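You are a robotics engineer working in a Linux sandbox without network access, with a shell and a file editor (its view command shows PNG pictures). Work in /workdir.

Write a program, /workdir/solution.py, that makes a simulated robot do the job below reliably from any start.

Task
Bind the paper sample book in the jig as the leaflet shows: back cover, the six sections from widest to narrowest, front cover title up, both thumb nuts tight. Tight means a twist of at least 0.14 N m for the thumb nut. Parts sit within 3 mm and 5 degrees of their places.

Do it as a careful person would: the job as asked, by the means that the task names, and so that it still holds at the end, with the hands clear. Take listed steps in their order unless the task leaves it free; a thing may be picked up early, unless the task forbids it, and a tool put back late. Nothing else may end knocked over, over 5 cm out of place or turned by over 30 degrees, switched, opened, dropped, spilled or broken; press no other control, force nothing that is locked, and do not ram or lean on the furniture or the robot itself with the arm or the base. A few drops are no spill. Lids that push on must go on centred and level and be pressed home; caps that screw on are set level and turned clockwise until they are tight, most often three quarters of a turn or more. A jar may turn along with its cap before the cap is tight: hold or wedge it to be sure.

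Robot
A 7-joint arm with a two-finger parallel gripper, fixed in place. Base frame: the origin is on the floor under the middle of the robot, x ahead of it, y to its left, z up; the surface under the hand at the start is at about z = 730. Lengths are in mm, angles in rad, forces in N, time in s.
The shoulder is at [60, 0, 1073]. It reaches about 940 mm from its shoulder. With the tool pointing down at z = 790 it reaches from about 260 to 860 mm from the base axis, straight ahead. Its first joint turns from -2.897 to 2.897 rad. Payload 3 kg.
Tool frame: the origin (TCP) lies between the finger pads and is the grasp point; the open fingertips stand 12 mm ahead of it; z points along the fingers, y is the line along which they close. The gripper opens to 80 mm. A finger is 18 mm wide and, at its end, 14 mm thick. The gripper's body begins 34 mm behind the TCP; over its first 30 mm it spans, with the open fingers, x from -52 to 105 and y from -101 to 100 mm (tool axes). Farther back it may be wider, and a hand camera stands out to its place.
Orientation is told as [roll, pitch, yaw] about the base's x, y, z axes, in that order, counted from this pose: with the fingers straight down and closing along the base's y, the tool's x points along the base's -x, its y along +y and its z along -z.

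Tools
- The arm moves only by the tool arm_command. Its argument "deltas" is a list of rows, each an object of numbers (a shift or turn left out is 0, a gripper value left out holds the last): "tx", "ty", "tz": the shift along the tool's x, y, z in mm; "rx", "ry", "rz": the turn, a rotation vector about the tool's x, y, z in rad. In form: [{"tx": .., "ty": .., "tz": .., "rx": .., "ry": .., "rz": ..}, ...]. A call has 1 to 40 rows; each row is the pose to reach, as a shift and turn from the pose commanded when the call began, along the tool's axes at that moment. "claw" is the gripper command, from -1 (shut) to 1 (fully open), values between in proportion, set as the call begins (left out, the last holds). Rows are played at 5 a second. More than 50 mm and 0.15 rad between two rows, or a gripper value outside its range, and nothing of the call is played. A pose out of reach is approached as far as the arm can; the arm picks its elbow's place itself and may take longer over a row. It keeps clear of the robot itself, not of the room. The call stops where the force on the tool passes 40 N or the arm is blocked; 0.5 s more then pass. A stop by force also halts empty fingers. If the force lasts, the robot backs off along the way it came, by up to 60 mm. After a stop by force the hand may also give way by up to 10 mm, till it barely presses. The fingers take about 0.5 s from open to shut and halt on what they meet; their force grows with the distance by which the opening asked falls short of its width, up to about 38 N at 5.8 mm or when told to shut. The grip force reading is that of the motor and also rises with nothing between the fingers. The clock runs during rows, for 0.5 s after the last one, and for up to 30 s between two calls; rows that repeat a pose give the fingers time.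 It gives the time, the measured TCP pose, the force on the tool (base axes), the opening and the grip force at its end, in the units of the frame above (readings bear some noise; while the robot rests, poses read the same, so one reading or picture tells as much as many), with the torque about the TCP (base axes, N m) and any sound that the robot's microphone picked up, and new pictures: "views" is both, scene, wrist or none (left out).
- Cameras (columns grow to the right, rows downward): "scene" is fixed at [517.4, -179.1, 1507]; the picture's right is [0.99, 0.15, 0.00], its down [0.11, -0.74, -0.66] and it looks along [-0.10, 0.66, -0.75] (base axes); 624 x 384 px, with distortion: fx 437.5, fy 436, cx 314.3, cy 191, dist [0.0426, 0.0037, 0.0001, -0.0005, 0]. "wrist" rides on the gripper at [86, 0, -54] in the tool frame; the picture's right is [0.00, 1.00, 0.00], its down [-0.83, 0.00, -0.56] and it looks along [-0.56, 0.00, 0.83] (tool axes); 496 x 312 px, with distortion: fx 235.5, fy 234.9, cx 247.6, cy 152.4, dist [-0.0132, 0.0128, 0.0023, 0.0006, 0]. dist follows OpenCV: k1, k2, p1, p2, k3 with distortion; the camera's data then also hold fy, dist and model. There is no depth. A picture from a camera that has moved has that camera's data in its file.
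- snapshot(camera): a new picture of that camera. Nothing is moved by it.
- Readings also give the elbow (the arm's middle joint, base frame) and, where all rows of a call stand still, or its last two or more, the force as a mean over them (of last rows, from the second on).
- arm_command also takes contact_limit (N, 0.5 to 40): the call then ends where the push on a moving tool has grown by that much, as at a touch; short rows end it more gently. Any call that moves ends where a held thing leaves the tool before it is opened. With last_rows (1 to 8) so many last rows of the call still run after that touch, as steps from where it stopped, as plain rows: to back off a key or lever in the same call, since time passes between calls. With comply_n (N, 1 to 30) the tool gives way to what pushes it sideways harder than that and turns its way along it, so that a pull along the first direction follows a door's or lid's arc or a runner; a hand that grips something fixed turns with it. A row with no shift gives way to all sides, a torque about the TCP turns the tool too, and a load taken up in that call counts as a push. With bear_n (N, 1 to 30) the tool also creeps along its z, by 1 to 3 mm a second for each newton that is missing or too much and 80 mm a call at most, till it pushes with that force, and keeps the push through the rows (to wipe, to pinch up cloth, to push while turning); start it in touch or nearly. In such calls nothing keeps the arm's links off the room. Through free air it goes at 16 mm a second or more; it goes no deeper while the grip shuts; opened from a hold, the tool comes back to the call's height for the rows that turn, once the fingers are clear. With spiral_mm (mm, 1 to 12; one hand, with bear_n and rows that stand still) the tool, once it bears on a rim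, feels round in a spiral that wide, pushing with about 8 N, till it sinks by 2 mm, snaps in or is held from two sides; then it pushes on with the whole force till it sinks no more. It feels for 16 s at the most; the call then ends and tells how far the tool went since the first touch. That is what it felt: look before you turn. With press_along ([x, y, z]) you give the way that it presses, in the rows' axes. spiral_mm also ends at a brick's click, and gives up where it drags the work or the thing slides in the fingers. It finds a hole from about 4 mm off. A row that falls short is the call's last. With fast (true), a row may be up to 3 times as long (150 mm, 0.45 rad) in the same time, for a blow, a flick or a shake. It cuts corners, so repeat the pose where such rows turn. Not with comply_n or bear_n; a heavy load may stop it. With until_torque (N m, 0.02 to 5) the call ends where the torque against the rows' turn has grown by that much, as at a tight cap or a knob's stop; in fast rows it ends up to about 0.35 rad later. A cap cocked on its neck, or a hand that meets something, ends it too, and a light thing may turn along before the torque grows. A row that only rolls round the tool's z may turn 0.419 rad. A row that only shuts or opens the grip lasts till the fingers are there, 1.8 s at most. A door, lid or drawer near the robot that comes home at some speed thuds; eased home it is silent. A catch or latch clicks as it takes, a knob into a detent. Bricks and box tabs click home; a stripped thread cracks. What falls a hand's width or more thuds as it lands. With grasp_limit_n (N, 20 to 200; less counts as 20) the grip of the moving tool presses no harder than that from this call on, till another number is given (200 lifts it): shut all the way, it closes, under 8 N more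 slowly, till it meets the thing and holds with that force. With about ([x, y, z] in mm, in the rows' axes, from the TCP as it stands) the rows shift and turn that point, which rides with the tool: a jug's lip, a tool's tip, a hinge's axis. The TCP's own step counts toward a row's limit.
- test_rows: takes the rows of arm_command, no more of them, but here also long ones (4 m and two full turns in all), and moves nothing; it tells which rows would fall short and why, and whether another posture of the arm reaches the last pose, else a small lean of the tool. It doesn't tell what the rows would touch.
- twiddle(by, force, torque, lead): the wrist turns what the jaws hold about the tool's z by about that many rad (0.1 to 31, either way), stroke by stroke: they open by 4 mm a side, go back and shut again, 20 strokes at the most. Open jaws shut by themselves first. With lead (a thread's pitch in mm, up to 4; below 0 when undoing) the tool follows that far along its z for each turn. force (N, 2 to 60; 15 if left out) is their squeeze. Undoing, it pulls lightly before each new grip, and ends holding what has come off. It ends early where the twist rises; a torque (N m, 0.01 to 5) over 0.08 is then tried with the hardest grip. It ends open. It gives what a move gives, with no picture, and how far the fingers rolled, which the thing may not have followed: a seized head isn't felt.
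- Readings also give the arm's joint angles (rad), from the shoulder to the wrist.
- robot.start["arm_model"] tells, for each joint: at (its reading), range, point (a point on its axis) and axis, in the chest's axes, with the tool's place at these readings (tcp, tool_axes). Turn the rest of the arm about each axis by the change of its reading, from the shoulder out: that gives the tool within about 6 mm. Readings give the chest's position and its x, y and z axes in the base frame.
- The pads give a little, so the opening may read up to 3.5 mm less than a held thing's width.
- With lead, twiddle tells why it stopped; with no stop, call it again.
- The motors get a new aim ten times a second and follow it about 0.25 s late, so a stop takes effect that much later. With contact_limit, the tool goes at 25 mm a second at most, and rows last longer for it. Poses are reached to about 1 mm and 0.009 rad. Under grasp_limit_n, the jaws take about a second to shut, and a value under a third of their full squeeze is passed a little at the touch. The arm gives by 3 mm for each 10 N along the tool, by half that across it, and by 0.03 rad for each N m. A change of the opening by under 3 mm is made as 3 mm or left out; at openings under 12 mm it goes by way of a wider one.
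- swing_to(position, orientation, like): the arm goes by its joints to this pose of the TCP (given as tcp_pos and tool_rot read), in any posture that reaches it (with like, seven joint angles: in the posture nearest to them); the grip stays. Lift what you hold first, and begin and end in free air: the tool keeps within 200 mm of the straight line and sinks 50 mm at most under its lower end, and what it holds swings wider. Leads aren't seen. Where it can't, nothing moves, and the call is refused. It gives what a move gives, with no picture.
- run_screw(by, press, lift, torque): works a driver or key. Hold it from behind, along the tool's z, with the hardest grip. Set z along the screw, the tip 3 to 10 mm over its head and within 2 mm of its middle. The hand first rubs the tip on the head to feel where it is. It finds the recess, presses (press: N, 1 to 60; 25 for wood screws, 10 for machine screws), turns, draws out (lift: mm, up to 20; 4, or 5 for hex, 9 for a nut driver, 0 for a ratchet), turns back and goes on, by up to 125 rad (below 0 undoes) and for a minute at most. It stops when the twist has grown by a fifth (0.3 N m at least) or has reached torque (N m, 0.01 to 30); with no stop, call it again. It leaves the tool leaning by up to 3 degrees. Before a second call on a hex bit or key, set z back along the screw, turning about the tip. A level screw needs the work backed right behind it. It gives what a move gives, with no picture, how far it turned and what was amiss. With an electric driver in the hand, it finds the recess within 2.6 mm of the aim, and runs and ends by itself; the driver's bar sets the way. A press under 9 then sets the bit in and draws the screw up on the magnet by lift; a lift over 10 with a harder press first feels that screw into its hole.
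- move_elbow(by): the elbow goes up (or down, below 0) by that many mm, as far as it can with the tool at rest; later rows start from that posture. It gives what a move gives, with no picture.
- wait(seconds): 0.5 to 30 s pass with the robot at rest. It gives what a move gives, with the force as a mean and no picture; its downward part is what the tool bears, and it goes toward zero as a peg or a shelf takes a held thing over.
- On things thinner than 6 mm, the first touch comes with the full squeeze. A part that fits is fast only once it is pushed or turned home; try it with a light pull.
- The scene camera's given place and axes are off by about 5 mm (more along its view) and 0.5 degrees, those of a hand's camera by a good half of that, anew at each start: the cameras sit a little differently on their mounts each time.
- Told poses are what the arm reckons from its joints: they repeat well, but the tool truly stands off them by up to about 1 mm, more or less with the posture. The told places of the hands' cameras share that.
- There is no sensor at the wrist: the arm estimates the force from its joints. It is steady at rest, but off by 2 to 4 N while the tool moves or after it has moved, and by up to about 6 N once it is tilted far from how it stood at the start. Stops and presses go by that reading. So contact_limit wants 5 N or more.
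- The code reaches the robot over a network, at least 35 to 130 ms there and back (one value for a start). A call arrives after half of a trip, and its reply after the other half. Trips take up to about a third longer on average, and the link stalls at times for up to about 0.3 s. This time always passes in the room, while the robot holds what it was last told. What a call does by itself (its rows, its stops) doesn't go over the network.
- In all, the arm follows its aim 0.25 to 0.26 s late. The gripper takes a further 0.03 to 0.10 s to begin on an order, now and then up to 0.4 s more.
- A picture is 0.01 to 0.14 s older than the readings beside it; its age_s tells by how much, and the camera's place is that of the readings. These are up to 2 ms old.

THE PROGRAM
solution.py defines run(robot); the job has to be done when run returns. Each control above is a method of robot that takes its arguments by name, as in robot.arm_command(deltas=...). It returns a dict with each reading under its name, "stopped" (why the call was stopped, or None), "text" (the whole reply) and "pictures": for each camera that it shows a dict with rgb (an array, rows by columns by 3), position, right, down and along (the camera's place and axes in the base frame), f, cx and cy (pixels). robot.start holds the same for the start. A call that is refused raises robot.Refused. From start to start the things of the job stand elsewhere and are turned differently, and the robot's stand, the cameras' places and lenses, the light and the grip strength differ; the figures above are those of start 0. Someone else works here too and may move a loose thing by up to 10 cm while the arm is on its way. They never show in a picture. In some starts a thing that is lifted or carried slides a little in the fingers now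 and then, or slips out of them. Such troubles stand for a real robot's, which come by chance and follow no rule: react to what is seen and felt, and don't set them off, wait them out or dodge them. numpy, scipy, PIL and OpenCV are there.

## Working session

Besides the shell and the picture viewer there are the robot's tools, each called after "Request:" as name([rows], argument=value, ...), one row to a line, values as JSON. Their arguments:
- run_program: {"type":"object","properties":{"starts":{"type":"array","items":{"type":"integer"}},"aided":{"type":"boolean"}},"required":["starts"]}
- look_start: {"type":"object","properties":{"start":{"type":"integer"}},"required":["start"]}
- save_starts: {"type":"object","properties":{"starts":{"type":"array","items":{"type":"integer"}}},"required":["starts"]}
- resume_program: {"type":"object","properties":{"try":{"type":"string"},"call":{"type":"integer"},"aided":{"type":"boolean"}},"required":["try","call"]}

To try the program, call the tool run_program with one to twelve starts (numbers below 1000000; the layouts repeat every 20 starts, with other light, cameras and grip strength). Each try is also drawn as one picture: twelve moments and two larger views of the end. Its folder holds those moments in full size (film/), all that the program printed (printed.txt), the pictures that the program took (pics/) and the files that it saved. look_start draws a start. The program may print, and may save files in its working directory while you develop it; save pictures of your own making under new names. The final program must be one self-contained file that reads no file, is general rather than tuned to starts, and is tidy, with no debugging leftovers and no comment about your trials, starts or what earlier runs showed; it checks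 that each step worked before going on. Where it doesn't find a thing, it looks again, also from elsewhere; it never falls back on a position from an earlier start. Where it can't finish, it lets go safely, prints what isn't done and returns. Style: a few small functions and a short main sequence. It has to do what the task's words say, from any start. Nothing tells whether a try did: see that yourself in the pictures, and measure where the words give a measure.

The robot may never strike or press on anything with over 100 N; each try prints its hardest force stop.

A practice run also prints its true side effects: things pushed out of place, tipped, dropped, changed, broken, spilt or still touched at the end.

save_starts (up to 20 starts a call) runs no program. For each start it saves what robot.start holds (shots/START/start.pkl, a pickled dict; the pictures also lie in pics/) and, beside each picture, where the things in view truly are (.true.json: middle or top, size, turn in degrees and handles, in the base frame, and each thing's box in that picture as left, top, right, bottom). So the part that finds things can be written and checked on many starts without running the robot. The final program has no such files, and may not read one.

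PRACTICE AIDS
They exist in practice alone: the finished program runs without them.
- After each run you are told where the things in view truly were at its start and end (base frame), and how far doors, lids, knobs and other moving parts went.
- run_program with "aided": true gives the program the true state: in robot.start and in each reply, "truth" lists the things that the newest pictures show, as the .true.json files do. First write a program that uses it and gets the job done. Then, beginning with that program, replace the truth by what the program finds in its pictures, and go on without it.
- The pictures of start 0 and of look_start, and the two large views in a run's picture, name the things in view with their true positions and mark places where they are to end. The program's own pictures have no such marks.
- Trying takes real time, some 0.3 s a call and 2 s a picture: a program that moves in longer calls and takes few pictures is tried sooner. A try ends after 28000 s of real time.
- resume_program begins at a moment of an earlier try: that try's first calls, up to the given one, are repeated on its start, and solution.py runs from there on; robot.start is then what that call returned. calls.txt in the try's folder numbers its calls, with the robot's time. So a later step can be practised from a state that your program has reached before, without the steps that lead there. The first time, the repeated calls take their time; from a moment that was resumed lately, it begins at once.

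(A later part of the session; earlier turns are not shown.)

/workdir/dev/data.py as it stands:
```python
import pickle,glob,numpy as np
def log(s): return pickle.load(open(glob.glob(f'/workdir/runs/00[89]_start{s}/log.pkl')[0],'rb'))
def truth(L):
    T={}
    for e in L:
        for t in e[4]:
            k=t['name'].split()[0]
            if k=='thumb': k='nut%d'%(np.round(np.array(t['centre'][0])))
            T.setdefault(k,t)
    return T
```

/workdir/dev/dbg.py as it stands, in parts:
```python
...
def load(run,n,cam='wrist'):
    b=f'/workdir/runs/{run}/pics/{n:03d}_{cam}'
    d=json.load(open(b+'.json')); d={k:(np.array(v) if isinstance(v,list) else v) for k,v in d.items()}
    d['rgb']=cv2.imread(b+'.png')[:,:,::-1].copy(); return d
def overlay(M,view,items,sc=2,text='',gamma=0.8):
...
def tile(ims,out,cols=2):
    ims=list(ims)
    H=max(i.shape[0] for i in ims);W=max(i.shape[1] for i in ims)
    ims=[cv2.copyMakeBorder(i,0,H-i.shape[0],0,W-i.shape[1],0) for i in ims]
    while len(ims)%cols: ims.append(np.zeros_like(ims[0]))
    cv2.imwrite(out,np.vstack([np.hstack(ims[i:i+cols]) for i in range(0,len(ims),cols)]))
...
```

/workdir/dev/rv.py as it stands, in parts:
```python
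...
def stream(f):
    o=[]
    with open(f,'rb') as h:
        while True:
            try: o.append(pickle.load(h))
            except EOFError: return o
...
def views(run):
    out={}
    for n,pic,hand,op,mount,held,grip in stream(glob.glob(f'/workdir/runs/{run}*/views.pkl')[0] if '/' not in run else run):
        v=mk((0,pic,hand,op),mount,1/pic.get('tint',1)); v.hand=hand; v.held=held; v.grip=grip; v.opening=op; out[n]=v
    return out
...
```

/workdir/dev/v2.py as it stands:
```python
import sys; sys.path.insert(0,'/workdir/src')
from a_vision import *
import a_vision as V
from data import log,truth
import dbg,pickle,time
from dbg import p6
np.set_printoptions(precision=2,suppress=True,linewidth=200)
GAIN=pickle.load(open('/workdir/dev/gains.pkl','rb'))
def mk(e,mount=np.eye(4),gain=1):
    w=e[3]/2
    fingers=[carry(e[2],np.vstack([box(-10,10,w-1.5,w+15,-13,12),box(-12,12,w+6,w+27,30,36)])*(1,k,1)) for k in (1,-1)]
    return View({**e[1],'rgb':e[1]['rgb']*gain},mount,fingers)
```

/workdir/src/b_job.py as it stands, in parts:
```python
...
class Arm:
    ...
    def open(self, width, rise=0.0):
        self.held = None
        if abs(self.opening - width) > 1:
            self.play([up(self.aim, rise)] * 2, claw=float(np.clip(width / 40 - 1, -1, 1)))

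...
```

```bash
cd /workdir/runs; awk '/lay yellow/{f=1} f' 021_start209/trace.txt | cut -c1-200 | head -120
```

```text
[228 312s 12.8m] lay yellow section
[228 312s 12.8m] take yellow section
[228 312s 12.8m] find yellow section
[234 318s 13.0m]   recognise yellow section   2 0.96 [70.30 688.82 748.82 r0.00 p0.02 y-49.96]
[234 318s 13.0m]   -> find yellow section  [70.30 688.82 748.82 r0.00 p0.02 y-49.96]
[234 318s 13.0m]   recognise red section   2 0.96 [123.33 729.00 749.19 r-0.02 p0.03 y-55.07]
[234 318s 13.0m]   recognise thumb nut 0  2 0.95 [223.01 684.45 739.25 r-0.00 p0.01 y-0.01]
[234 318s 13.0m] draw yellow section
[238 329s 13.4m]   fit yellow section [69.64 688.05 749.14 r-0.04 p0.06 y-49.94] d [ 0.16 -1.    0.32 -0.04  0.04  0.02] [0.96 1.  ]
[240 331s 13.5m]   -> lower 19 4 left -0.6 z 775.9
[241 335s 13.7m] STOP arm_command row 16: touch r [70.1, 688.7, 769.5] [0.6, -0.5, 2.8] 39.9
[242 337s 13.8m] STOP arm_command row 7: touch ro [70.1, 688.8, 769.6] [1.0, -0.3, 2.8] 39.9
[242 337s 13.8m]   -> lower 12 left 5.7 z 769.6
[244 340s 13.9m] find yellow section
[249 348s 14.3m]     TRUE yellow paper section (43.0, 665.0, 733.0) -54.0 0
[252 350s 14.4m]   recognise yellow section   2 0.90 [42.85 665.42 729.68 r-0.03 p0.12 y-53.81]
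[252 350s 14.4m]   -> find yellow section  [42.85 665.42 729.68 r-0.03 p0.12 y-53.81]
[252 350s 14.4m]   recognise red section   2 0.98 [123.60 729.33 748.49 r-0.03 p0.05 y-55.00]
[252 350s 14.4m] way_out yellow section
[252 350s 14.4m]   -> way_out yellow section [-25.98 -15.     0.  ]
[252 350s 14.4m] draw yellow section
[257 362s 14.8m]   fit yellow section [42.23 664.97 729.73 r-0.04 p0.16 y-54.11] d [-0.   -0.77  0.06 -0.01  0.04 -0.3 ] [0.88 1.  ]
[259 365s 14.9m]   -> lower 19 4 left -0.1 z 756.7
[260 368s 15.0m] STOP arm_command row 12: touch r [43.2, 665.5, 750.7] [1.2, 0.4, 4.7] 39.9
[261 370s 15.1m] STOP arm_command row 4: touch ro [43.1, 665.5, 750.7] [1.3, 0.2, 5.1] 39.9
[261 370s 15.1m]   -> lower 12 left 6.0 z 750.7
[263 373s 15.2m] EXTRA arm_command {'heard': 'thud'}
[263 373s 15.2m] find yellow section
[268 381s 15.5m]     TRUE yellow paper section (92.0, 654.0, 3.0) -157.0 0
[271 384s 15.6m]   recognise yellow section   2 0.55 False
[271 384s 15.7m]   recognise yellow section  tumbled 2 0.55 False
[271 384s 15.7m] look_around
[281 403s 16.3m] ELBOW [1.103, 0.754, 0.609, 1.782, -0.581, 0.792, -1.199] -> [1.377, 0.661, 0.297, 1.803, -0.278, 0.717, -1.379] [86.2, 256.1, 1274.1]
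[284 408s 16.4m]   recognise yellow section   6 0.55 False
[284 408s 16.5m]   recognise yellow section  tumbled 6 0.55 False
[285 413s 16.6m] ELBOW [1.098, 0.719, 0.586, 1.822, -0.559, 0.771, -2.793] -> [1.419, 0.627, 0.23, 1.847, -0.215, 0.695, -3.002] [79.0, 249.8, 1282.1]
[291 423s 17.1m]   recognise yellow section   2 0.55 False
[291 423s 17.1m]   recognise yellow section  tumbled 2 0.62 [566.75 394.27 747.69 r-8.73 p2.32 y-29.71]
[291 423s 17.1m] look_around
[295 434s 17.5m] ELBOW [1.279, 0.768, -0.693, 1.817, 0.656, 0.803, 1.154] -> [0.894, 0.632, -0.264, 1.847, 0.232, 0.693, 1.407] [234.1, 182.2, 1281.1]
[304 447s 17.9m]   recognise yellow section   6 0.78 [500.81 301.39 748.97 r-0.01 p-0.00 y-32.39]
[304 447s 17.9m]   recognise yellow section  tumbled 6 0.78 [501.03 301.89 747.55 r5.03 p0.11 y-32.47]
[304 447s 17.9m]   -> find yellow section  [500.81 301.39 748.97 r-0.01 p-0.00 y-32.39]
[304 447s 18.0m]   recognise orange section   6 0.94 [502.06 303.11 749.00 r0.17 p0.07 y-32.48]
[304 447s 18.0m]   recognise front cover   6 0.91 [539.38 362.08 749.00 r0.02 p0.12 y-32.45]
[304 447s 18.0m]   recognise thumb nut 0  6 0.91 [470.08 432.38 739.37 r0.01 p0.01 y0.03]
[304 447s 18.0m] draw yellow section
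[305 456s 18.2m] ELBOW [0.08, 0.709, 0.621, 1.866, -0.579, 0.756, -2.777] -> [0.354, 0.618, 0.321, 1.887, -0.288, 0.682, -2.953] [281.9, 110.2, 1285.1]
[309 460s 18.4m]   fit yellow section [500.63 300.88 749.21 r-0.02 p-0.02 y-32.64] d [ 0.12 -0.52  0.24 -0.02 -0.02 -0.25] [0.77 1.  ]
[311 464s 18.5m]   -> lower 19 4 left 0.3 z 776.3
[312 467s 18.6m] STOP arm_command row 14: touch r [501.9, 301.4, 770.1] [1.1, -1.4, 2.9] 39.9
[313 468s 18.7m] STOP arm_command row 5: touch ro [500.7, 301.6, 770.1] [1.7, -0.7, 3.5] 39.9
[313 468s 18.7m]   -> lower 12 left 5.8 z 770.1
[314 469s 18.7m] EXTRA arm_command {'out of reach, approached as far as the arm can': 'row 2 (row 2: joint 6 at its end (1 is at the shoulder); short by 4.0 mm and 0.0 rad)'}
[315 471s 18.8m] find yellow section
[320 481s 19.0m]     TRUE orange paper section (500.0, 299.0, 752.0) -31.0 0
[323 484s 19.1m]   recognise yellow section   2 0.82 [499.78 297.95 749.41 r0.04 p-0.00 y-31.31]
[323 484s 19.1m]   -> find yellow section  [499.78 297.95 749.41 r0.04 p-0.00 y-31.31]
[323 484s 19.1m]   recognise front cover   2 0.87 [540.16 362.22 749.22 r-0.01 p0.03 y-32.34]
[323 484s 19.1m]   recognise thumb nut 0  2 0.95 [470.85 433.53 738.88 r0.00 p-0.00 y-0.00]
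[323 484s 19.1m] pick yellow section
[328 494s 19.4m]   fit yellow section [498.98 298.84 748.24 r0.02 p-0.06 y-31.16] d [-1.15  0.34 -1.17 -0.02 -0.06  0.15] [0.66 0.69]
[330 498s 19.5m]   -> lower 16 2 left 0.1 z 759.1
[331 499s 19.6m]   !! in close_on the fingers missed the yellow section
[331 499s 19.6m]   !! in pick the fingers missed the yellow section
[331 499s 19.6m]   !! in take the fingers missed the yellow section
[331 499s 19.6m]   !! in lay the fingers missed the yellow section
[331 499s 19.6m] let_go
[332 500s 19.6m] holds yellow section
[340 509s 19.8m]   fit jig [353.91 608.85 743.87 r0.01 p0.00 y-44.97] d [ 0.32  0.07 -0.13  0.01  0.    0.04] [0.99]
[340 509s 19.9m]   fit yellow section [357.13 612.09 760.26 r0.02 p-0.42 y-44.99] d [-0.02 -0.44  0.26  0.02 -0.42 -0.02] [0.53 0.32]
[340 509s 19.9m]   -> holds yellow section False seat [0.01 0.11 0.00 r0.00 p0.00 y0.15]
[340 509s 19.9m] lay yellow section
[340 509s 19.9m] take yellow section
[340 509s 19.9m] find yellow section
[346 516s 20.1m]   recognise yellow section   2 0.55 False
[346 516s 20.1m]   recognise yellow section  tumbled 2 0.55 False
[346 516s 20.1m] look_around
[350 524s 20.4m] ELBOW [1.203, 0.452, -0.588, 2.264, 0.483, 0.548, 1.218] -> [1.061, 0.415, -0.454, 2.272, 0.363, 0.52, 1.302] [187.1, 153.1, 1332.0]
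[359 537s 20.9m]   recognise yellow section   6 0.55 False
[359 537s 21.0m]   recognise yellow section  tumbled 6 0.55 False
[365 548s 21.4m]   recognise yellow section   2 0.55 False
[365 548s 21.5m]   recognise yellow section  tumbled 2 0.55 False
[365 548s 21.5m] look_around
[377 570s 22.3m]   recognise yellow section   6 0.55 False
[377 570s 22.3m]   recognise yellow section  tumbled 6 0.55 False
[377 570s 22.3m] overview 0.1
[378 572s 22.4m] ELBOW [1.002, 1.058, 0.663, 1.25, -0.66, 1.047, -2.85] -> [1.176, 0.969, 0.382, 1.271, -0.374, 0.972, -2.971] [148.0, 292.1, 1189.0]
[381 580s 22.7m]   -> overview 0.1 [554.61 650.33 730.00 r0.00 p0.00 y-46.84]
[387 586s 22.9m]   recognise yellow section   2 0.55 False
[387 586s 22.9m]   recognise yellow section  tumbled 2 0.55 False
[387 586s 22.9m] look_around
[399 605s 23.5m]   recognise yellow section   6 0.55 False
[399 605s 23.5m]   recognise yellow section  tumbled 6 0.55 False
[405 617s 23.8m]   recognise yellow section   2 0.55 False
[405 617s 23.8m]   recognise yellow section  tumbled 2 0.55 False
[405 617s 23.8m] look_around
[417 635s 24.4m]   recognise yellow section   6 0.55 False
[417 635s 24.4m]   recognise yellow section  tumbled 6 0.55 False
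[418 637s 24.4m] ELBOW [0.428, 0.742, 0.463, 1.721, -0.442, 0.777, -2.871] -> [0.55, 0.707, 0.319, 1.731, -0.302, 0.745, -2.951] [272.1, 160.1, 1262.9]
[424 646s 24.7m]   recognise yellow section   2 0.55 False
[424 646s 24.7m]   recognise yellow section  tumbled 2 0.55 False
[424 646s 24.7m] look_around
[436 665s 25.2m]   recognise yellow section   6 0.55 False
[436 665s 25.2m]   recognise yellow section  tumbled 6 0.55 False
[436 665s 25.2m] overview 0.3
[437 667s 25.3m] ELBOW [0.679, 0.749, 0.496, 1.728, -0.469, 0.785, -2.862] -> [0.77, 0.717, 0.389, 1.735, -0.365, 0.761, -2.923] [229.0, 207.1, 1261.0]
[443 679s 25.6m]   -> overview 0.3 [554.61 650.33 730.00 r0.00 p0.00 y-46.84]
[449 686s 25.9m]   recognise yellow section   2 0.55 False
[449 686s 25.9m]   recognise yellow section  tumbled 2 0.64 [566.14 394.44 747.89 r-8.23 p2.31 y-29.59]
[449 686s 25.9m] look_around
[461 709s 26.6m]   recognise yellow section   6 0.80 [498.85 297.27 748.77 r-0.03 p-0.06 y-31.20]
[461 709s 26.7m]   recognise yellow section  tumbled 6 0.81 [499.05 297.75 747.34 r4.81 p0.03 y-31.25]
[461 709s 26.7m]   -> find yellow section  [498.85 297.27 748.77 r-0.03 p-0.06 y-31.20]
[461 709s 26.7m]   recognise orange section   6 0.93 [500.01 299.01 748.75 r0.14 p0.03 y-31.29]
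[461 709s 26.7m]   recognise front cover   6 0.92 [539.40 362.17 748.73 r0.06 p0.06 y-32.47]
[461 709s 26.7m]   recognise thumb nut 0  6 0.87 [470.15 432.36 739.16 r-0.00 p0.00 y-0.01]
[461 709s 26.7m] draw yellow section
[462 721s 27.2m] ELBOW [0.169, 0.67, 0.52, 1.873, -0.48, 0.728, -2.84] -> [0.246, 0.644, 0.436, 1.88, -0.398, 0.707, -2.889] [293.2, 95.0, 1280.9]
[466 726s 27.4m]   fit yellow section [498.73 296.83 749.02 r-0.04 p-0.06 y-31.28] d [ 0.12 -0.44  0.25 -0.    0.   -0.08] [0.84 1.  ]
```

```bash
cd /workdir; cat dev/rv.py dev/dbg.py | head -120; cat src/drops.py; ls shots | head -30; python3 - <<'EOF'
import json,glob
f=sorted(glob.glob('/workdir/shots/9/pics/*.true.json'))
print(f)
for t in json.load(open(f[0])): print(t) 
EOF
```

```text
from v2 import *
import glob
def stream(f):
    o=[]
    with open(f,'rb') as h:
        while True:
            try: o.append(pickle.load(h))
            except EOFError: return o
PARTS={p.name:p for p in LAYERS+[NUT,JIG]}
def views(run):
    out={}
    for n,pic,hand,op,mount,held,grip in stream(glob.glob(f'/workdir/runs/{run}*/views.pkl')[0] if '/' not in run else run):
        v=mk((0,pic,hand,op),mount,1/pic.get('tint',1)); v.hand=hand; v.held=held; v.grip=grip; v.opening=op; out[n]=v
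    return out
def fits(run): return stream(glob.glob(f'/workdir/runs/{run}*/fits.pkl')[0])
def crop(v,pt,r=(40,40),sc=6,items=(),gamma=0.8,text=''):
    c=v.project(np.array(pt,float)).astype(int); im=dbg.overlay(V,v,items,sc=sc,gamma=gamma)
    x0=max(0,c[0]-r[0])*sc;y0=max(0,c[1]-r[1])*sc
    x0=min(x0,im.shape[1]-2*r[0]*sc);y0=min(y0,im.shape[0]-2*r[1]*sc)
    im=im[y0:y0+2*r[1]*sc,x0:x0+2*r[0]*sc].copy(); cv2.putText(im,text,(5,18),0,0.6,(255,255,255),2); return im
import cv2, numpy as np, json, os
def load(run,n,cam='wrist'):
    b=f'/workdir/runs/{run}/pics/{n:03d}_{cam}'
    d=json.load(open(b+'.json')); d={k:(np.array(v) if isinstance(v,list) else v) for k,v in d.items()}
    d['rgb']=cv2.imread(b+'.png')[:,:,::-1].copy(); return d
def overlay(M,view,items,sc=2,text='',gamma=0.8):
    im=cv2.resize((255*np.clip(view.rgb[:,:,::-1]/255,0,1)**gamma).astype(np.uint8),None,fx=sc,fy=sc,interpolation=cv2.INTER_CUBIC)
    for part,where in items:
        e=M.Evidence(view,part,where,2)
        if not len(e.pixels): continue
        d,t=e.nearest(0.8)
        for p,o in zip(e.pixels,(abs(d)<0.8)&(t>0.2)):
            cv2.circle(im,tuple(np.round(((p+.5)*sc-.5)*16).astype(int)),14,(0,255,0) if o else (255,0,255),-1,cv2.LINE_AA,4)
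    cv2.putText(im,text,(5,18),0,0.55,(255,255,255),3);cv2.putText(im,text,(5,18),0,0.55,(0,0,0),1)
    return im
def tile(ims,out,cols=2):
    ims=list(ims)
    H=max(i.shape[0] for i in ims);W=max(i.shape[1] for i in ims)
    ims=[cv2.copyMakeBorder(i,0,H-i.shape[0],0,W-i.shape[1],0) for i in ims]
    while len(ims)%cols: ims.append(np.zeros_like(ims[0]))
    cv2.imwrite(out,np.vstack([np.hstack(ims[i:i+cols]) for i in range(0,len(ims),cols)]))
def p6(T):
    from scipy.spatial.transform import Rotation as Ro
    r,p,y=Ro.from_matrix(T[:3,:3]).as_euler('xyz',degrees=True)
    return f'[{T[0,3]:.2f} {T[1,3]:.2f} {T[2,3]:.2f} r{r:.2f} p{p:.2f} y{y:.2f}]'
_play=Arm.play; _dropped=set(); _drng=np.random.default_rng(); _carry=[None]
_fetch=Book.fetch
def _fetch2(s,part,target,hidden=()):
    _fetch(s,part,target,hidden); key=(part.name,len(s.nuts))
    _carry[0]=None
    if key not in _dropped:
        _dropped.add(key)
        if part is NUT or _drng.random()<DROP_P: _carry[0]=(target[:2,3].copy(),_drng.uniform(*DROP_R)*norm(target[:2,3]-s.arm.load[:2,3]))
Book.fetch=_fetch2
def _play2(s,frames,trust=0.6,**o):
    if s.held and _carry[0] is not None:
        goal,left=_carry[0]
        near=[i for i,f in enumerate(frames) if norm((f@s.grip)[:2,3]-goal)<=max(left,3)]
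        if near:
            _carry[0]=None; k=near[0]; part=s.held
            if k>0: _play(s,frames[:k],trust,**o)
            s.held=None; _tr('DROP',part.name,'left',round(left),p6(s.load))
            _play(s,(frames[k:]+frames[-1:])[:2],claw=float(min(1,(part.width+8)/40-1)))
            s.held=part
            return _play(s,[s.aim]*2,claw=-1.0)
    return _play(s,frames,trust,**o)
Arm.play=_play2
DROP_P,DROP_R=0.4,(0.0,0.8)
0
1
10
11
12
13
14
15
16
17
18
19
2
3
4
5
6
7
8
9
['/workdir/shots/9/pics/000_scene.true.json', '/workdir/shots/9/pics/000_wrist.true.json']
time_s
things
```

```bash
cd /workdir/runs; awk '/lay green/{f=1} /lay yellow/{f=0} f' 021_start209/trace.txt | grep -v "fit jig" | cut -c1-200 | head -80; awk '/lay back/{f=1} /lay blue/{f=0} f' 021_start120/trace.txt | cut -c1-200 | head -60
```

```text
[141 174s 6.7m] lay green section
[141 174s 6.7m] take green section
[141 174s 6.7m] find green section
[147 182s 7.0m]   recognise green section   2 0.97 [276.03 844.94 749.49 r-0.02 p0.01 y-52.85]
[147 182s 7.0m]   -> find green section  [276.03 844.94 749.49 r-0.02 p0.01 y-52.85]
[147 182s 7.0m]   recognise yellow section   2 0.98 [156.76 754.22 749.84 r-0.01 p-0.03 y-52.74]
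[147 182s 7.0m]   recognise red section   2 0.93 [215.67 799.10 749.46 r-0.01 p-0.03 y-52.86]
[147 182s 7.0m]   recognise thumb nut 0  2 0.88 [223.38 684.69 739.36 r0.00 p0.00 y-0.04]
[147 182s 7.0m] find red section
[153 189s 7.2m]   recognise red section   2 0.92 [215.59 799.15 748.95 r-0.02 p0.06 y-52.81]
[153 189s 7.2m]   -> find red section  [215.59 799.15 748.95 r-0.02 p0.06 y-52.81]
[153 189s 7.3m]   recognise green section   2 0.99 [276.20 845.28 748.73 r-0.03 p0.06 y-52.79]
[153 189s 7.3m]   recognise yellow section   2 0.95 [156.55 754.40 749.07 r-0.00 p0.06 y-52.79]
[153 189s 7.3m]   recognise thumb nut 0  2 0.79 [223.42 684.69 738.93 r-0.00 p-0.00 y-0.01]
[153 189s 7.3m] find yellow section
[159 197s 7.5m]   recognise yellow section   2 0.89 [156.58 754.54 748.92 r0.01 p0.04 y-52.87]
[159 197s 7.5m]   -> find yellow section  [156.58 754.54 748.92 r0.01 p0.04 y-52.87]
[159 197s 7.5m]   recognise green section   2 0.99 [276.03 845.05 749.01 r-0.07 p0.08 y-52.94]
[159 197s 7.5m]   recognise red section   2 0.96 [215.42 799.01 749.18 r-0.03 p0.05 y-52.94]
[159 197s 7.5m]   recognise thumb nut 0  2 0.99 [223.41 684.72 739.03 r0.00 p-0.00 y0.00]
[159 197s 7.5m] draw yellow section
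[163 208s 7.8m]   fit yellow section [156.15 754.20 748.84 r-0.01 p0.07 y-52.88] d [ 0.01 -0.55 -0.08 -0.02  0.04 -0.01] [0.97 1.  ]
[165 210s 8.0m]   -> lower 19 4 left -0.5 z 776.8
[166 214s 8.1m] STOP arm_command row 13: touch r [156.2, 754.7, 769.6] [0.8, -0.9, 3.3] 39.9
[167 215s 8.2m] STOP arm_command row 5: touch ro [156.1, 754.9, 769.6] [1.2, -0.8, 3.7] 39.9
[167 215s 8.2m]   -> lower 12 left 4.8 z 769.6
[169 221s 8.6m] draw red section
[173 225s 8.8m]     TRUE yellow paper section (71.0, 688.0, 752.0) -50.0 0
[173 225s 8.8m]   fit red section [215.03 799.18 748.78 r-0.03 p0.06 y-52.74] d [-0.37 -0.42 -0.17 -0.01  0.    0.07] [0.96 1.  ]
[175 228s 8.9m]   -> lower 19 4 left 0.4 z 776.8
[176 231s 9.0m] STOP arm_command row 15: touch r [215.3, 800.1, 769.6] [1.0, -0.6, 4.2] 39.9
[177 233s 9.1m] STOP arm_command row 6: touch ro [215.2, 800.0, 769.6] [1.3, 0.2, 4.7] 39.9
[177 233s 9.1m]   -> lower 12 left 4.8 z 769.6
[179 239s 9.5m] draw green section
[184 245s 9.8m]     TRUE red paper section (124.0, 728.0, 752.0) -55.0 0
[184 245s 9.8m]   fit green section [275.86 844.77 748.92 r-0.01 p0.03 y-52.78] d [ 0.03 -0.24 -0.57  0.01  0.03  0.07] [0.99 1.  ]
[186 248s 9.9m]   -> lower 19 4 left 0.1 z 777.1
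[187 252s 10.0m] STOP arm_command row 14: touch r [276.4, 845.5, 769.6] [1.8, 0.6, 2.6] 0.0
[188 254s 10.1m] STOP arm_command row 6: touch ro [276.5, 846.4, 769.7] [1.0, 0.0, 3.0] 0.0
[188 254s 10.1m]   -> lower 12 left 4.6 z 769.7
[190 260s 10.5m] find green section
[195 269s 10.8m]     TRUE green paper section (182.0, 773.0, 752.0) -48.0 0
[198 271s 10.9m]   recognise green section   2 0.92 [181.46 773.30 749.20 r-0.04 p0.02 y-48.05]
[198 271s 10.9m]   -> find green section  [181.46 773.30 749.20 r-0.04 p0.02 y-48.05]
[198 271s 10.9m]   recognise yellow section   2 0.97 [70.27 688.23 749.32 r0.01 p0.02 y-49.86]
[198 271s 10.9m]   recognise red section   2 0.96 [123.25 728.73 749.28 r-0.01 p-0.02 y-55.07]
[198 271s 10.9m]   recognise thumb nut 0  2 0.98 [223.33 684.68 739.15 r0.01 p-0.01 y0.02]
[198 271s 10.9m] pick green section
[203 279s 11.2m]   fit green section [181.98 773.14 748.97 r-0.02 p0.07 y-48.01] d [ 0.46  0.28 -0.22  0.02  0.05  0.04] [1. 1.]
[205 283s 11.3m]   -> lower 16 2 left -0.7 z 758.2
[206 284s 11.4m]   -> close_on green section 51.2 [-0.24 0.00 -10.03 r0.27 p0.07 y-179.79]
[208 287s 11.6m] align jig
[210 288s 11.7m]     TRUE green paper section (357.0, 612.0, 816.0) -45.0 0
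[210 288s 11.7m]   fit green section [356.74 612.85 812.56 r0.30 p0.02 y-44.92] d [-0.77  0.67 -0.32 -0.14  0.12 -0.11] [0.99 1.  ]
[214 292s 11.8m]     TRUE green paper section (356.0, 611.0, 803.0) -45.0 0
[214 292s 11.9m]   fit green section [356.05 611.27 799.89 r-0.45 p0.10 y-44.93] d [ 0.5  -0.08  0.14 -0.18  0.02 -0.12] [0.98 1.  ]
[214 292s 11.9m]   -> align jig grip [0.04 -0.58 -10.21 r-0.05 p0.21 y179.97]
[214 292s 11.9m] sink 754.0
[215 297s 12.1m]   -> lower 16 left -0.3 z 793.8
[217 298s 12.2m]     TRUE green paper section (356.0, 610.0, 787.0) -45.0 0
[217 298s 12.2m]   fit green section [356.09 611.29 784.12 r-0.47 p0.13 y-44.89] d [-0.33 -0.02  0.53  0.09  0.03  0.03] [0.99 0.56]
[218 301s 12.3m]   -> lower 24.5 3 left 0.2 z 769.7
[219 302s 12.4m]   -> lower 3.8 0.6 left 0.2 z 766.1
[219 302s 12.4m]   -> sink 754.0 True
[220 304s 12.5m] holds green section
[225 310s 12.7m]     TRUE green paper section (356.0, 610.0, 757.0) -45.0 0
[228 312s 12.8m]   fit green section [355.92 611.33 753.91 r0.29 p-0.01 y-44.98] d [-0.02  0.24 -0.09  0.29 -0.01  0.03] [0.91 0.81]
[228 312s 12.8m]   -> holds green section True seat [0.01 0.11 0.00 r0.00 p0.00 y0.15]
[51 66s 2.3m] lay back cover
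[51 66s 2.3m] take back cover
[51 66s 2.3m] find back cover
[57 74s 2.7m]   recognise back cover   2 0.80 [133.53 593.36 749.04 r-0.07 p0.07 y-45.22]
[57 74s 2.7m]   recognise back cover  tumbled 2 0.80 [133.48 593.44 748.88 r-0.52 p0.17 y-45.10]
[57 74s 2.7m]   -> find back cover  [133.53 593.36 749.04 r-0.07 p0.07 y-45.22]
[57 74s 2.8m]   recognise yellow section   2 0.95 [193.80 653.40 749.03 r-0.01 p0.04 y-45.23]
[57 74s 2.8m]   recognise red section   2 0.98 [246.31 705.46 749.16 r-0.03 p0.01 y-45.17]
[57 74s 2.8m]   recognise thumb nut 0  2 0.91 [269.04 592.94 739.16 r0.00 p0.01 y-0.01]
[57 74s 2.8m] pick back cover
[62 86s 3.2m]   fit back cover [133.33 593.50 748.95 r-0.09 p0.03 y-45.11] d [-0.24 -0.04 -0.09 -0.01 -0.04  0.11] [0.91 0.83]
[65 90s 3.3m]   -> lower 16 2 left -0.1 z 760.2
[66 92s 3.4m]   -> close_on back cover 57.2 [0.40 0.00 -11.35 r-0.09 p0.03 y-179.59]
[68 94s 3.5m] ELBOW [0.881, 0.604, 0.569, 2.014, -0.515, 0.668, -0.562] -> [1.04, 0.555, 0.407, 2.025, -0.361, 0.63, -0.66] [149.3, 216.0, 1301.9]
[69 96s 3.6m] STOP arm_command row 8: the held thing left the tool; the commanded pose is now the mea [402.5, 504.5, 829.2] [1.2, 0.9, -0.2] 40.0
[69 96s 3.6m]    joints [0.635, 0.572, 0.344, 1.976, -0.305, 0.649, -1.052]
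[69 96s 3.6m]   !! in lay the back cover slipped out of the fingers
[69 96s 3.6m] let_go
[70 98s 3.7m] holds back cover
[74 101s 3.8m]     TRUE back cover (399.0, 509.0, 773.0) -52.0 2
[77 103s 3.9m]   fit jig [401.87 504.41 743.89 r-0.00 p0.02 y-52.13] d [-0.14 -0.   -0.11 -0.    0.02 -0.05] [0.89]
[77 103s 3.9m]   fit back cover [402.27 504.30 745.49 r-0.35 p0.57 y-51.79] d [ 0.33  0.25  1.49 -0.35  0.57  0.35] [0.72 0.22]
[77 103s 3.9m]   fit back cover [402.13 504.30 744.39 r-0.01 p0.00 y-51.75] d [ 0.24  0.14  0.39 -0.01  0.    0.38] [0.68 0.15]
[77 103s 3.9m]   -> holds back cover True seat [0.24 0.14 0.00 r0.00 p0.00 y0.38]
```

```bash
cd /workdir/runs; for f in $(grep -l "slipped out" 0{10,11,12,13,14,15,16,17,19,21}_*/trace.txt 2>/dev/null); do if grep -q DROP $f; then continue; fi; echo "== $f"; grep -n -E "close_on|held thing left|slipped out|TRUE" $f | awk '/close_on/{c=$0} /held thing left/{h=$0} /slipped out/{ if(!p){print c; if(h)print h; print; p=1; h=""} } /TRUE/{ if(p){print; p=0} }' | cut -c1-190; done | head -120
```

```text
== 013_start28/trace.txt
341:[386 536s 29.2m]   -> close_on front cover 31.0 [0.10 0.00 -11.21 r-0.06 p-0.12 y179.84]
342:[388 539s 29.5m] STOP arm_command stopped in row 6: the held thing left the tool; the commanded pose is now the measured one [536.6, 387.0, 835.1] [0.6, -0.7, 0.3] 8.0
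343:[388 539s 29.5m]   !! in lay the front cover slipped out of the fingers
346:[392 543s 29.6m]     TRUE front cover (558.0, 343.0, 743.0) -35.0 9
== 013_start33/trace.txt
20:[45 60s 2.5m]   -> close_on back cover 57.1 [-0.64 0.00 -10.85 r0.15 p-0.10 y179.93]
21:[46 61s 2.5m] STOP arm_command stopped in row 4: the held thing left the tool; the commanded pose is now the measured one [74.0, 646.6, 835.3] [-0.8, 0.9, 0.2] 37.6
22:[46 61s 2.5m]   !! in lay the back cover slipped out of the fingers
25:[50 67s 2.7m]     TRUE back cover (78.0, 648.0, 775.0) -55.0 0
== 019_start120/trace.txt
258:[348 452s 33.0m]   -> close_on red section 35.2 [0.15 0.00 -11.03 r-0.14 p0.10 y-179.56]
259:[350 455s 33.2m] STOP arm_command row 3: the held thing left the tool; the commanded pose is now the mea [304.3, 618.9, 826.9] [1.3, 2.8, 0.7] 5.6
261:[350 455s 33.2m]   !! in lay the red section slipped out of the fingers
264:[355 460s 33.6m]     TRUE red paper section (264.0, 662.0, 751.0) -46.0 8
== 021_start120/trace.txt
30:[66 92s 3.4m]   -> close_on back cover 57.2 [0.40 0.00 -11.35 r-0.09 p0.03 y-179.59]
32:[69 96s 3.6m] STOP arm_command row 8: the held thing left the tool; the commanded pose is now the mea [402.5, 504.5, 829.2] [1.2, 0.9, -0.2] 40.0
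34:[69 96s 3.6m]   !! in lay the back cover slipped out of the fingers
37:[74 101s 3.8m]     TRUE back cover (399.0, 509.0, 773.0) -52.0 2
202:[239 357s 15.9m]   -> close_on yellow section 47.2 [0.18 0.00 -10.34 r-0.00 p-0.03 y-179.91]
205:[243 362s 16.1m]   !! in align the yellow section slipped out of the fingers
209:[248 367s 16.3m]     TRUE yellow paper section (406.0, 506.0, 782.0) -54.0 59
```

```bash
cd /workdir; python3 - <<'EOF'
import json,glob,numpy as np
d=json.load(open('/workdir/shots/9/pics/000_scene.true.json'))
for t in d['things']: print(t)
EOF
cat dev/v2.py | head -40; cat dev/margins.py
```

```text
{'name': 'binding jig', 'centre': [354.0, 608.0, 739.0], 'size': [170.0, 94.0, 19.0], 'yaw': -45.0, 'tilt': 0, 'foot_top_z': [730.0, 749.0], 'box': [216, 192, 296, 260]}
{'name': 'back cover', 'centre': [89.0, 702.0, 775.0], 'size': [134.0, 58.0, 53.0], 'yaw': -53.0, 'tilt': 0, 'foot_top_z': [749.0, 802.0], 'box': [181, 300, 259, 374]}
{'name': 'blue paper section', 'centre': [580.0, 426.0, 752.0], 'size': [130.0, 56.0, 6.0], 'yaw': -32.0, 'tilt': 0, 'foot_top_z': [749.0, 755.0], 'box': [297, 129, 334, 165]}
{'name': 'green paper section', 'centre': [276.0, 845.0, 752.0], 'size': [130.0, 52.0, 6.0], 'yaw': -53.0, 'tilt': 0, 'foot_top_z': [749.0, 755.0], 'box': [109, 239, 179, 293]}
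{'name': 'yellow paper section', 'centre': [157.0, 754.0, 752.0], 'size': [130.0, 48.0, 6.0], 'yaw': -53.0, 'tilt': 0, 'foot_top_z': [749.0, 755.0], 'box': [154, 279, 226, 341]}
{'name': 'orange paper section', 'centre': [502.0, 302.0, 752.0], 'size': [130.0, 44.0, 6.0], 'yaw': -32.0, 'tilt': 0, 'foot_top_z': [749.0, 755.0], 'box': [354, 143, 384, 180]}
{'name': 'pink paper section', 'centre': [623.0, 493.0, 752.0], 'size': [130.0, 40.0, 6.0], 'yaw': -32.0, 'tilt': 0, 'foot_top_z': [749.0, 755.0], 'box': [272, 123, 305, 156]}
{'name': 'red paper section', 'centre': [216.0, 799.0, 752.0], 'size': [130.0, 36.0, 6.0], 'yaw': -53.0, 'tilt': 0, 'foot_top_z': [749.0, 755.0], 'box': [133, 260, 200, 314]}
{'name': 'front cover', 'centre': [539.0, 361.0, 751.0], 'size': [134.0, 32.0, 4.0], 'yaw': -32.0, 'tilt': 0, 'foot_top_z': [749.0, 753.0], 'box': [330, 137, 358, 173]}
{'name': 'thumb nut', 'centre': [224.0, 684.0, 745.0], 'size': [20.0, 19.0, 13.0], 'yaw': -53.0, 'tilt': 0, 'foot_top_z': [739.0, 752.0], 'box': [221, 269, 232, 280]}
{'name': 'thumb nut', 'centre': [470.0, 432.0, 745.0], 'size': [20.0, 19.0, 13.0], 'yaw': -32.0, 'tilt': 0, 'foot_top_z': [739.0, 752.0], 'box': [319, 173, 327, 181]}
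import sys; sys.path.insert(0,'/workdir/src')
from a_vision import *
import a_vision as V
from data import log,truth
import dbg,pickle,time
from dbg import p6
np.set_printoptions(precision=2,suppress=True,linewidth=200)
GAIN=pickle.load(open('/workdir/dev/gains.pkl','rb'))
def mk(e,mount=np.eye(4),gain=1):
    w=e[3]/2
    fingers=[carry(e[2],np.vstack([box(-10,10,w-1.5,w+15,-13,12),box(-12,12,w+6,w+27,30,36)])*(1,k,1)) for k in (1,-1)]
    return View({**e[1],'rgb':e[1]['rgb']*gain},mount,fingers)
import sys,glob,re,collections,numpy as np
D=collections.defaultdict(list)
for f in sorted(g for p in sys.argv[1:] for g in glob.glob(f'/workdir/runs/{p}*/trace.txt')):
    run=f.split('/')[-2]; ctx=None; buf=[]
    for l in open(f):
        t=l.split('] ',1)[1].rstrip()
        m=re.match(r'(holds|align|pick|draw|sink|fasten|find|lay|take|calibrate)\b',t)
        if m: ctx=m.group(1); buf=[]
        m=re.match(r'  fit (\w+).*\[([^\]]*)\]$',t)
        if m:
            s=[float(x) for x in m.group(2).split()]; k=m.group(1); k=k if k in('jig','back','front','thumb','posts') else 'section'
            if ctx=='holds': buf.append((k,s))
            elif ctx: D[ctx,k].append((round(min(s),2),round(np.mean(s),2),run))
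        if '-> holds' in t:
            if 'True' in t:
                for k,s in buf: D['holds',k].append((s[0],round(np.mean(s),2),run))
            ctx='after'
for k,v in sorted(D.items()):
    a=np.array([x[:2] for x in v]); v.sort()
    print(k,len(v),'min: p50 %.2f p10 %.2f'%tuple(np.percentile(a[:,0],[50,10])),'mean: p10 %.2f'%np.percentile(a[:,1],10),' '.join(f'{x[0]}/{x[1]}@{x[2][1:3]}_{x[2][9:]}' for x in v[:4]))
```

```bash
cd /workdir/dev; cat > tmp1.py <<'EOF'
from rv import *
vs=stream('/workdir/runs/021_start209/views.pkl')
seen={}
for e in vs:
    for t in e[1]['truth'] or []:
        if t['name'] not in seen: seen[t['name']]=t; print(t)
W=views('021_start209')
ks=[k for k in W if 228<k<272]; print(ks)
dbg.tile([dbg.overlay(V,W[k],[],sc=1,text=str(k)) for k in ks],'/workdir/v/a.png',3)
W=views('021_start120')
ks=[k for k in W if 243<k<270]; print(ks)
dbg.tile([dbg.overlay(V,W[k],[],sc=1,text=str(k)) for k in ks],'/workdir/v/b.png',3)
EOF
python3 tmp1.py
```

```text
{'name': 'binding jig', 'centre': [354.0, 608.0, 739.0], 'size': [170.0, 94.0, 19.0], 'yaw': -45.0, 'tilt': 0, 'foot_top_z': [730.0, 749.0]}
{'name': 'back cover', 'centre': [89.0, 702.0, 775.0], 'size': [134.0, 58.0, 53.0], 'yaw': -53.0, 'tilt': 0, 'foot_top_z': [749.0, 802.0]}
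{'name': 'blue paper section', 'centre': [580.0, 426.0, 752.0], 'size': [130.0, 56.0, 6.0], 'yaw': -32.0, 'tilt': 0, 'foot_top_z': [749.0, 755.0]}
{'name': 'green paper section', 'centre': [276.0, 845.0, 752.0], 'size': [130.0, 52.0, 6.0], 'yaw': -53.0, 'tilt': 0, 'foot_top_z': [749.0, 755.0]}
{'name': 'yellow paper section', 'centre': [157.0, 754.0, 752.0], 'size': [130.0, 48.0, 6.0], 'yaw': -53.0, 'tilt': 0, 'foot_top_z': [749.0, 755.0]}
{'name': 'orange paper section', 'centre': [502.0, 302.0, 752.0], 'size': [130.0, 44.0, 6.0], 'yaw': -32.0, 'tilt': 0, 'foot_top_z': [749.0, 755.0]}
{'name': 'pink paper section', 'centre': [623.0, 493.0, 752.0], 'size': [130.0, 40.0, 6.0], 'yaw': -32.0, 'tilt': 0, 'foot_top_z': [749.0, 755.0]}
{'name': 'red paper section', 'centre': [216.0, 799.0, 752.0], 'size': [130.0, 36.0, 6.0], 'yaw': -53.0, 'tilt': 0, 'foot_top_z': [749.0, 755.0]}
{'name': 'front cover', 'centre': [539.0, 361.0, 751.0], 'size': [134.0, 32.0, 4.0], 'yaw': -32.0, 'tilt': 0, 'foot_top_z': [749.0, 753.0]}
{'name': 'thumb nut', 'centre': [224.0, 684.0, 745.0], 'size': [20.0, 19.0, 13.0], 'yaw': -53.0, 'tilt': 0, 'foot_top_z': [739.0, 752.0]}
{'name': 'right paper board', 'centre': [545.0, 408.0, 739.0], 'size': [190.0, 300.0, 19.0], 'yaw': -32.0, 'tilt': 0, 'foot_top_z': [730.0, 749.0]}
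{'name': 'left paper board', 'centre': [194.0, 757.0, 739.0], 'size': [190.0, 300.0, 19.0], 'yaw': -53.0, 'tilt': 0, 'foot_top_z': [730.0, 749.0]}
{'name': 'sample book leaflet', 'centre': [628.0, 725.0, 863.0], 'size': [420.0, 193.0, 265.0], 'yaw': -45.0, 'tilt': 0, 'foot_top_z': [730.0, 995.0]}
[231, 234, 238, 249, 252, 257, 268, 271]
[248, 251, 254, 257, 260, 263, 266, 269]
```

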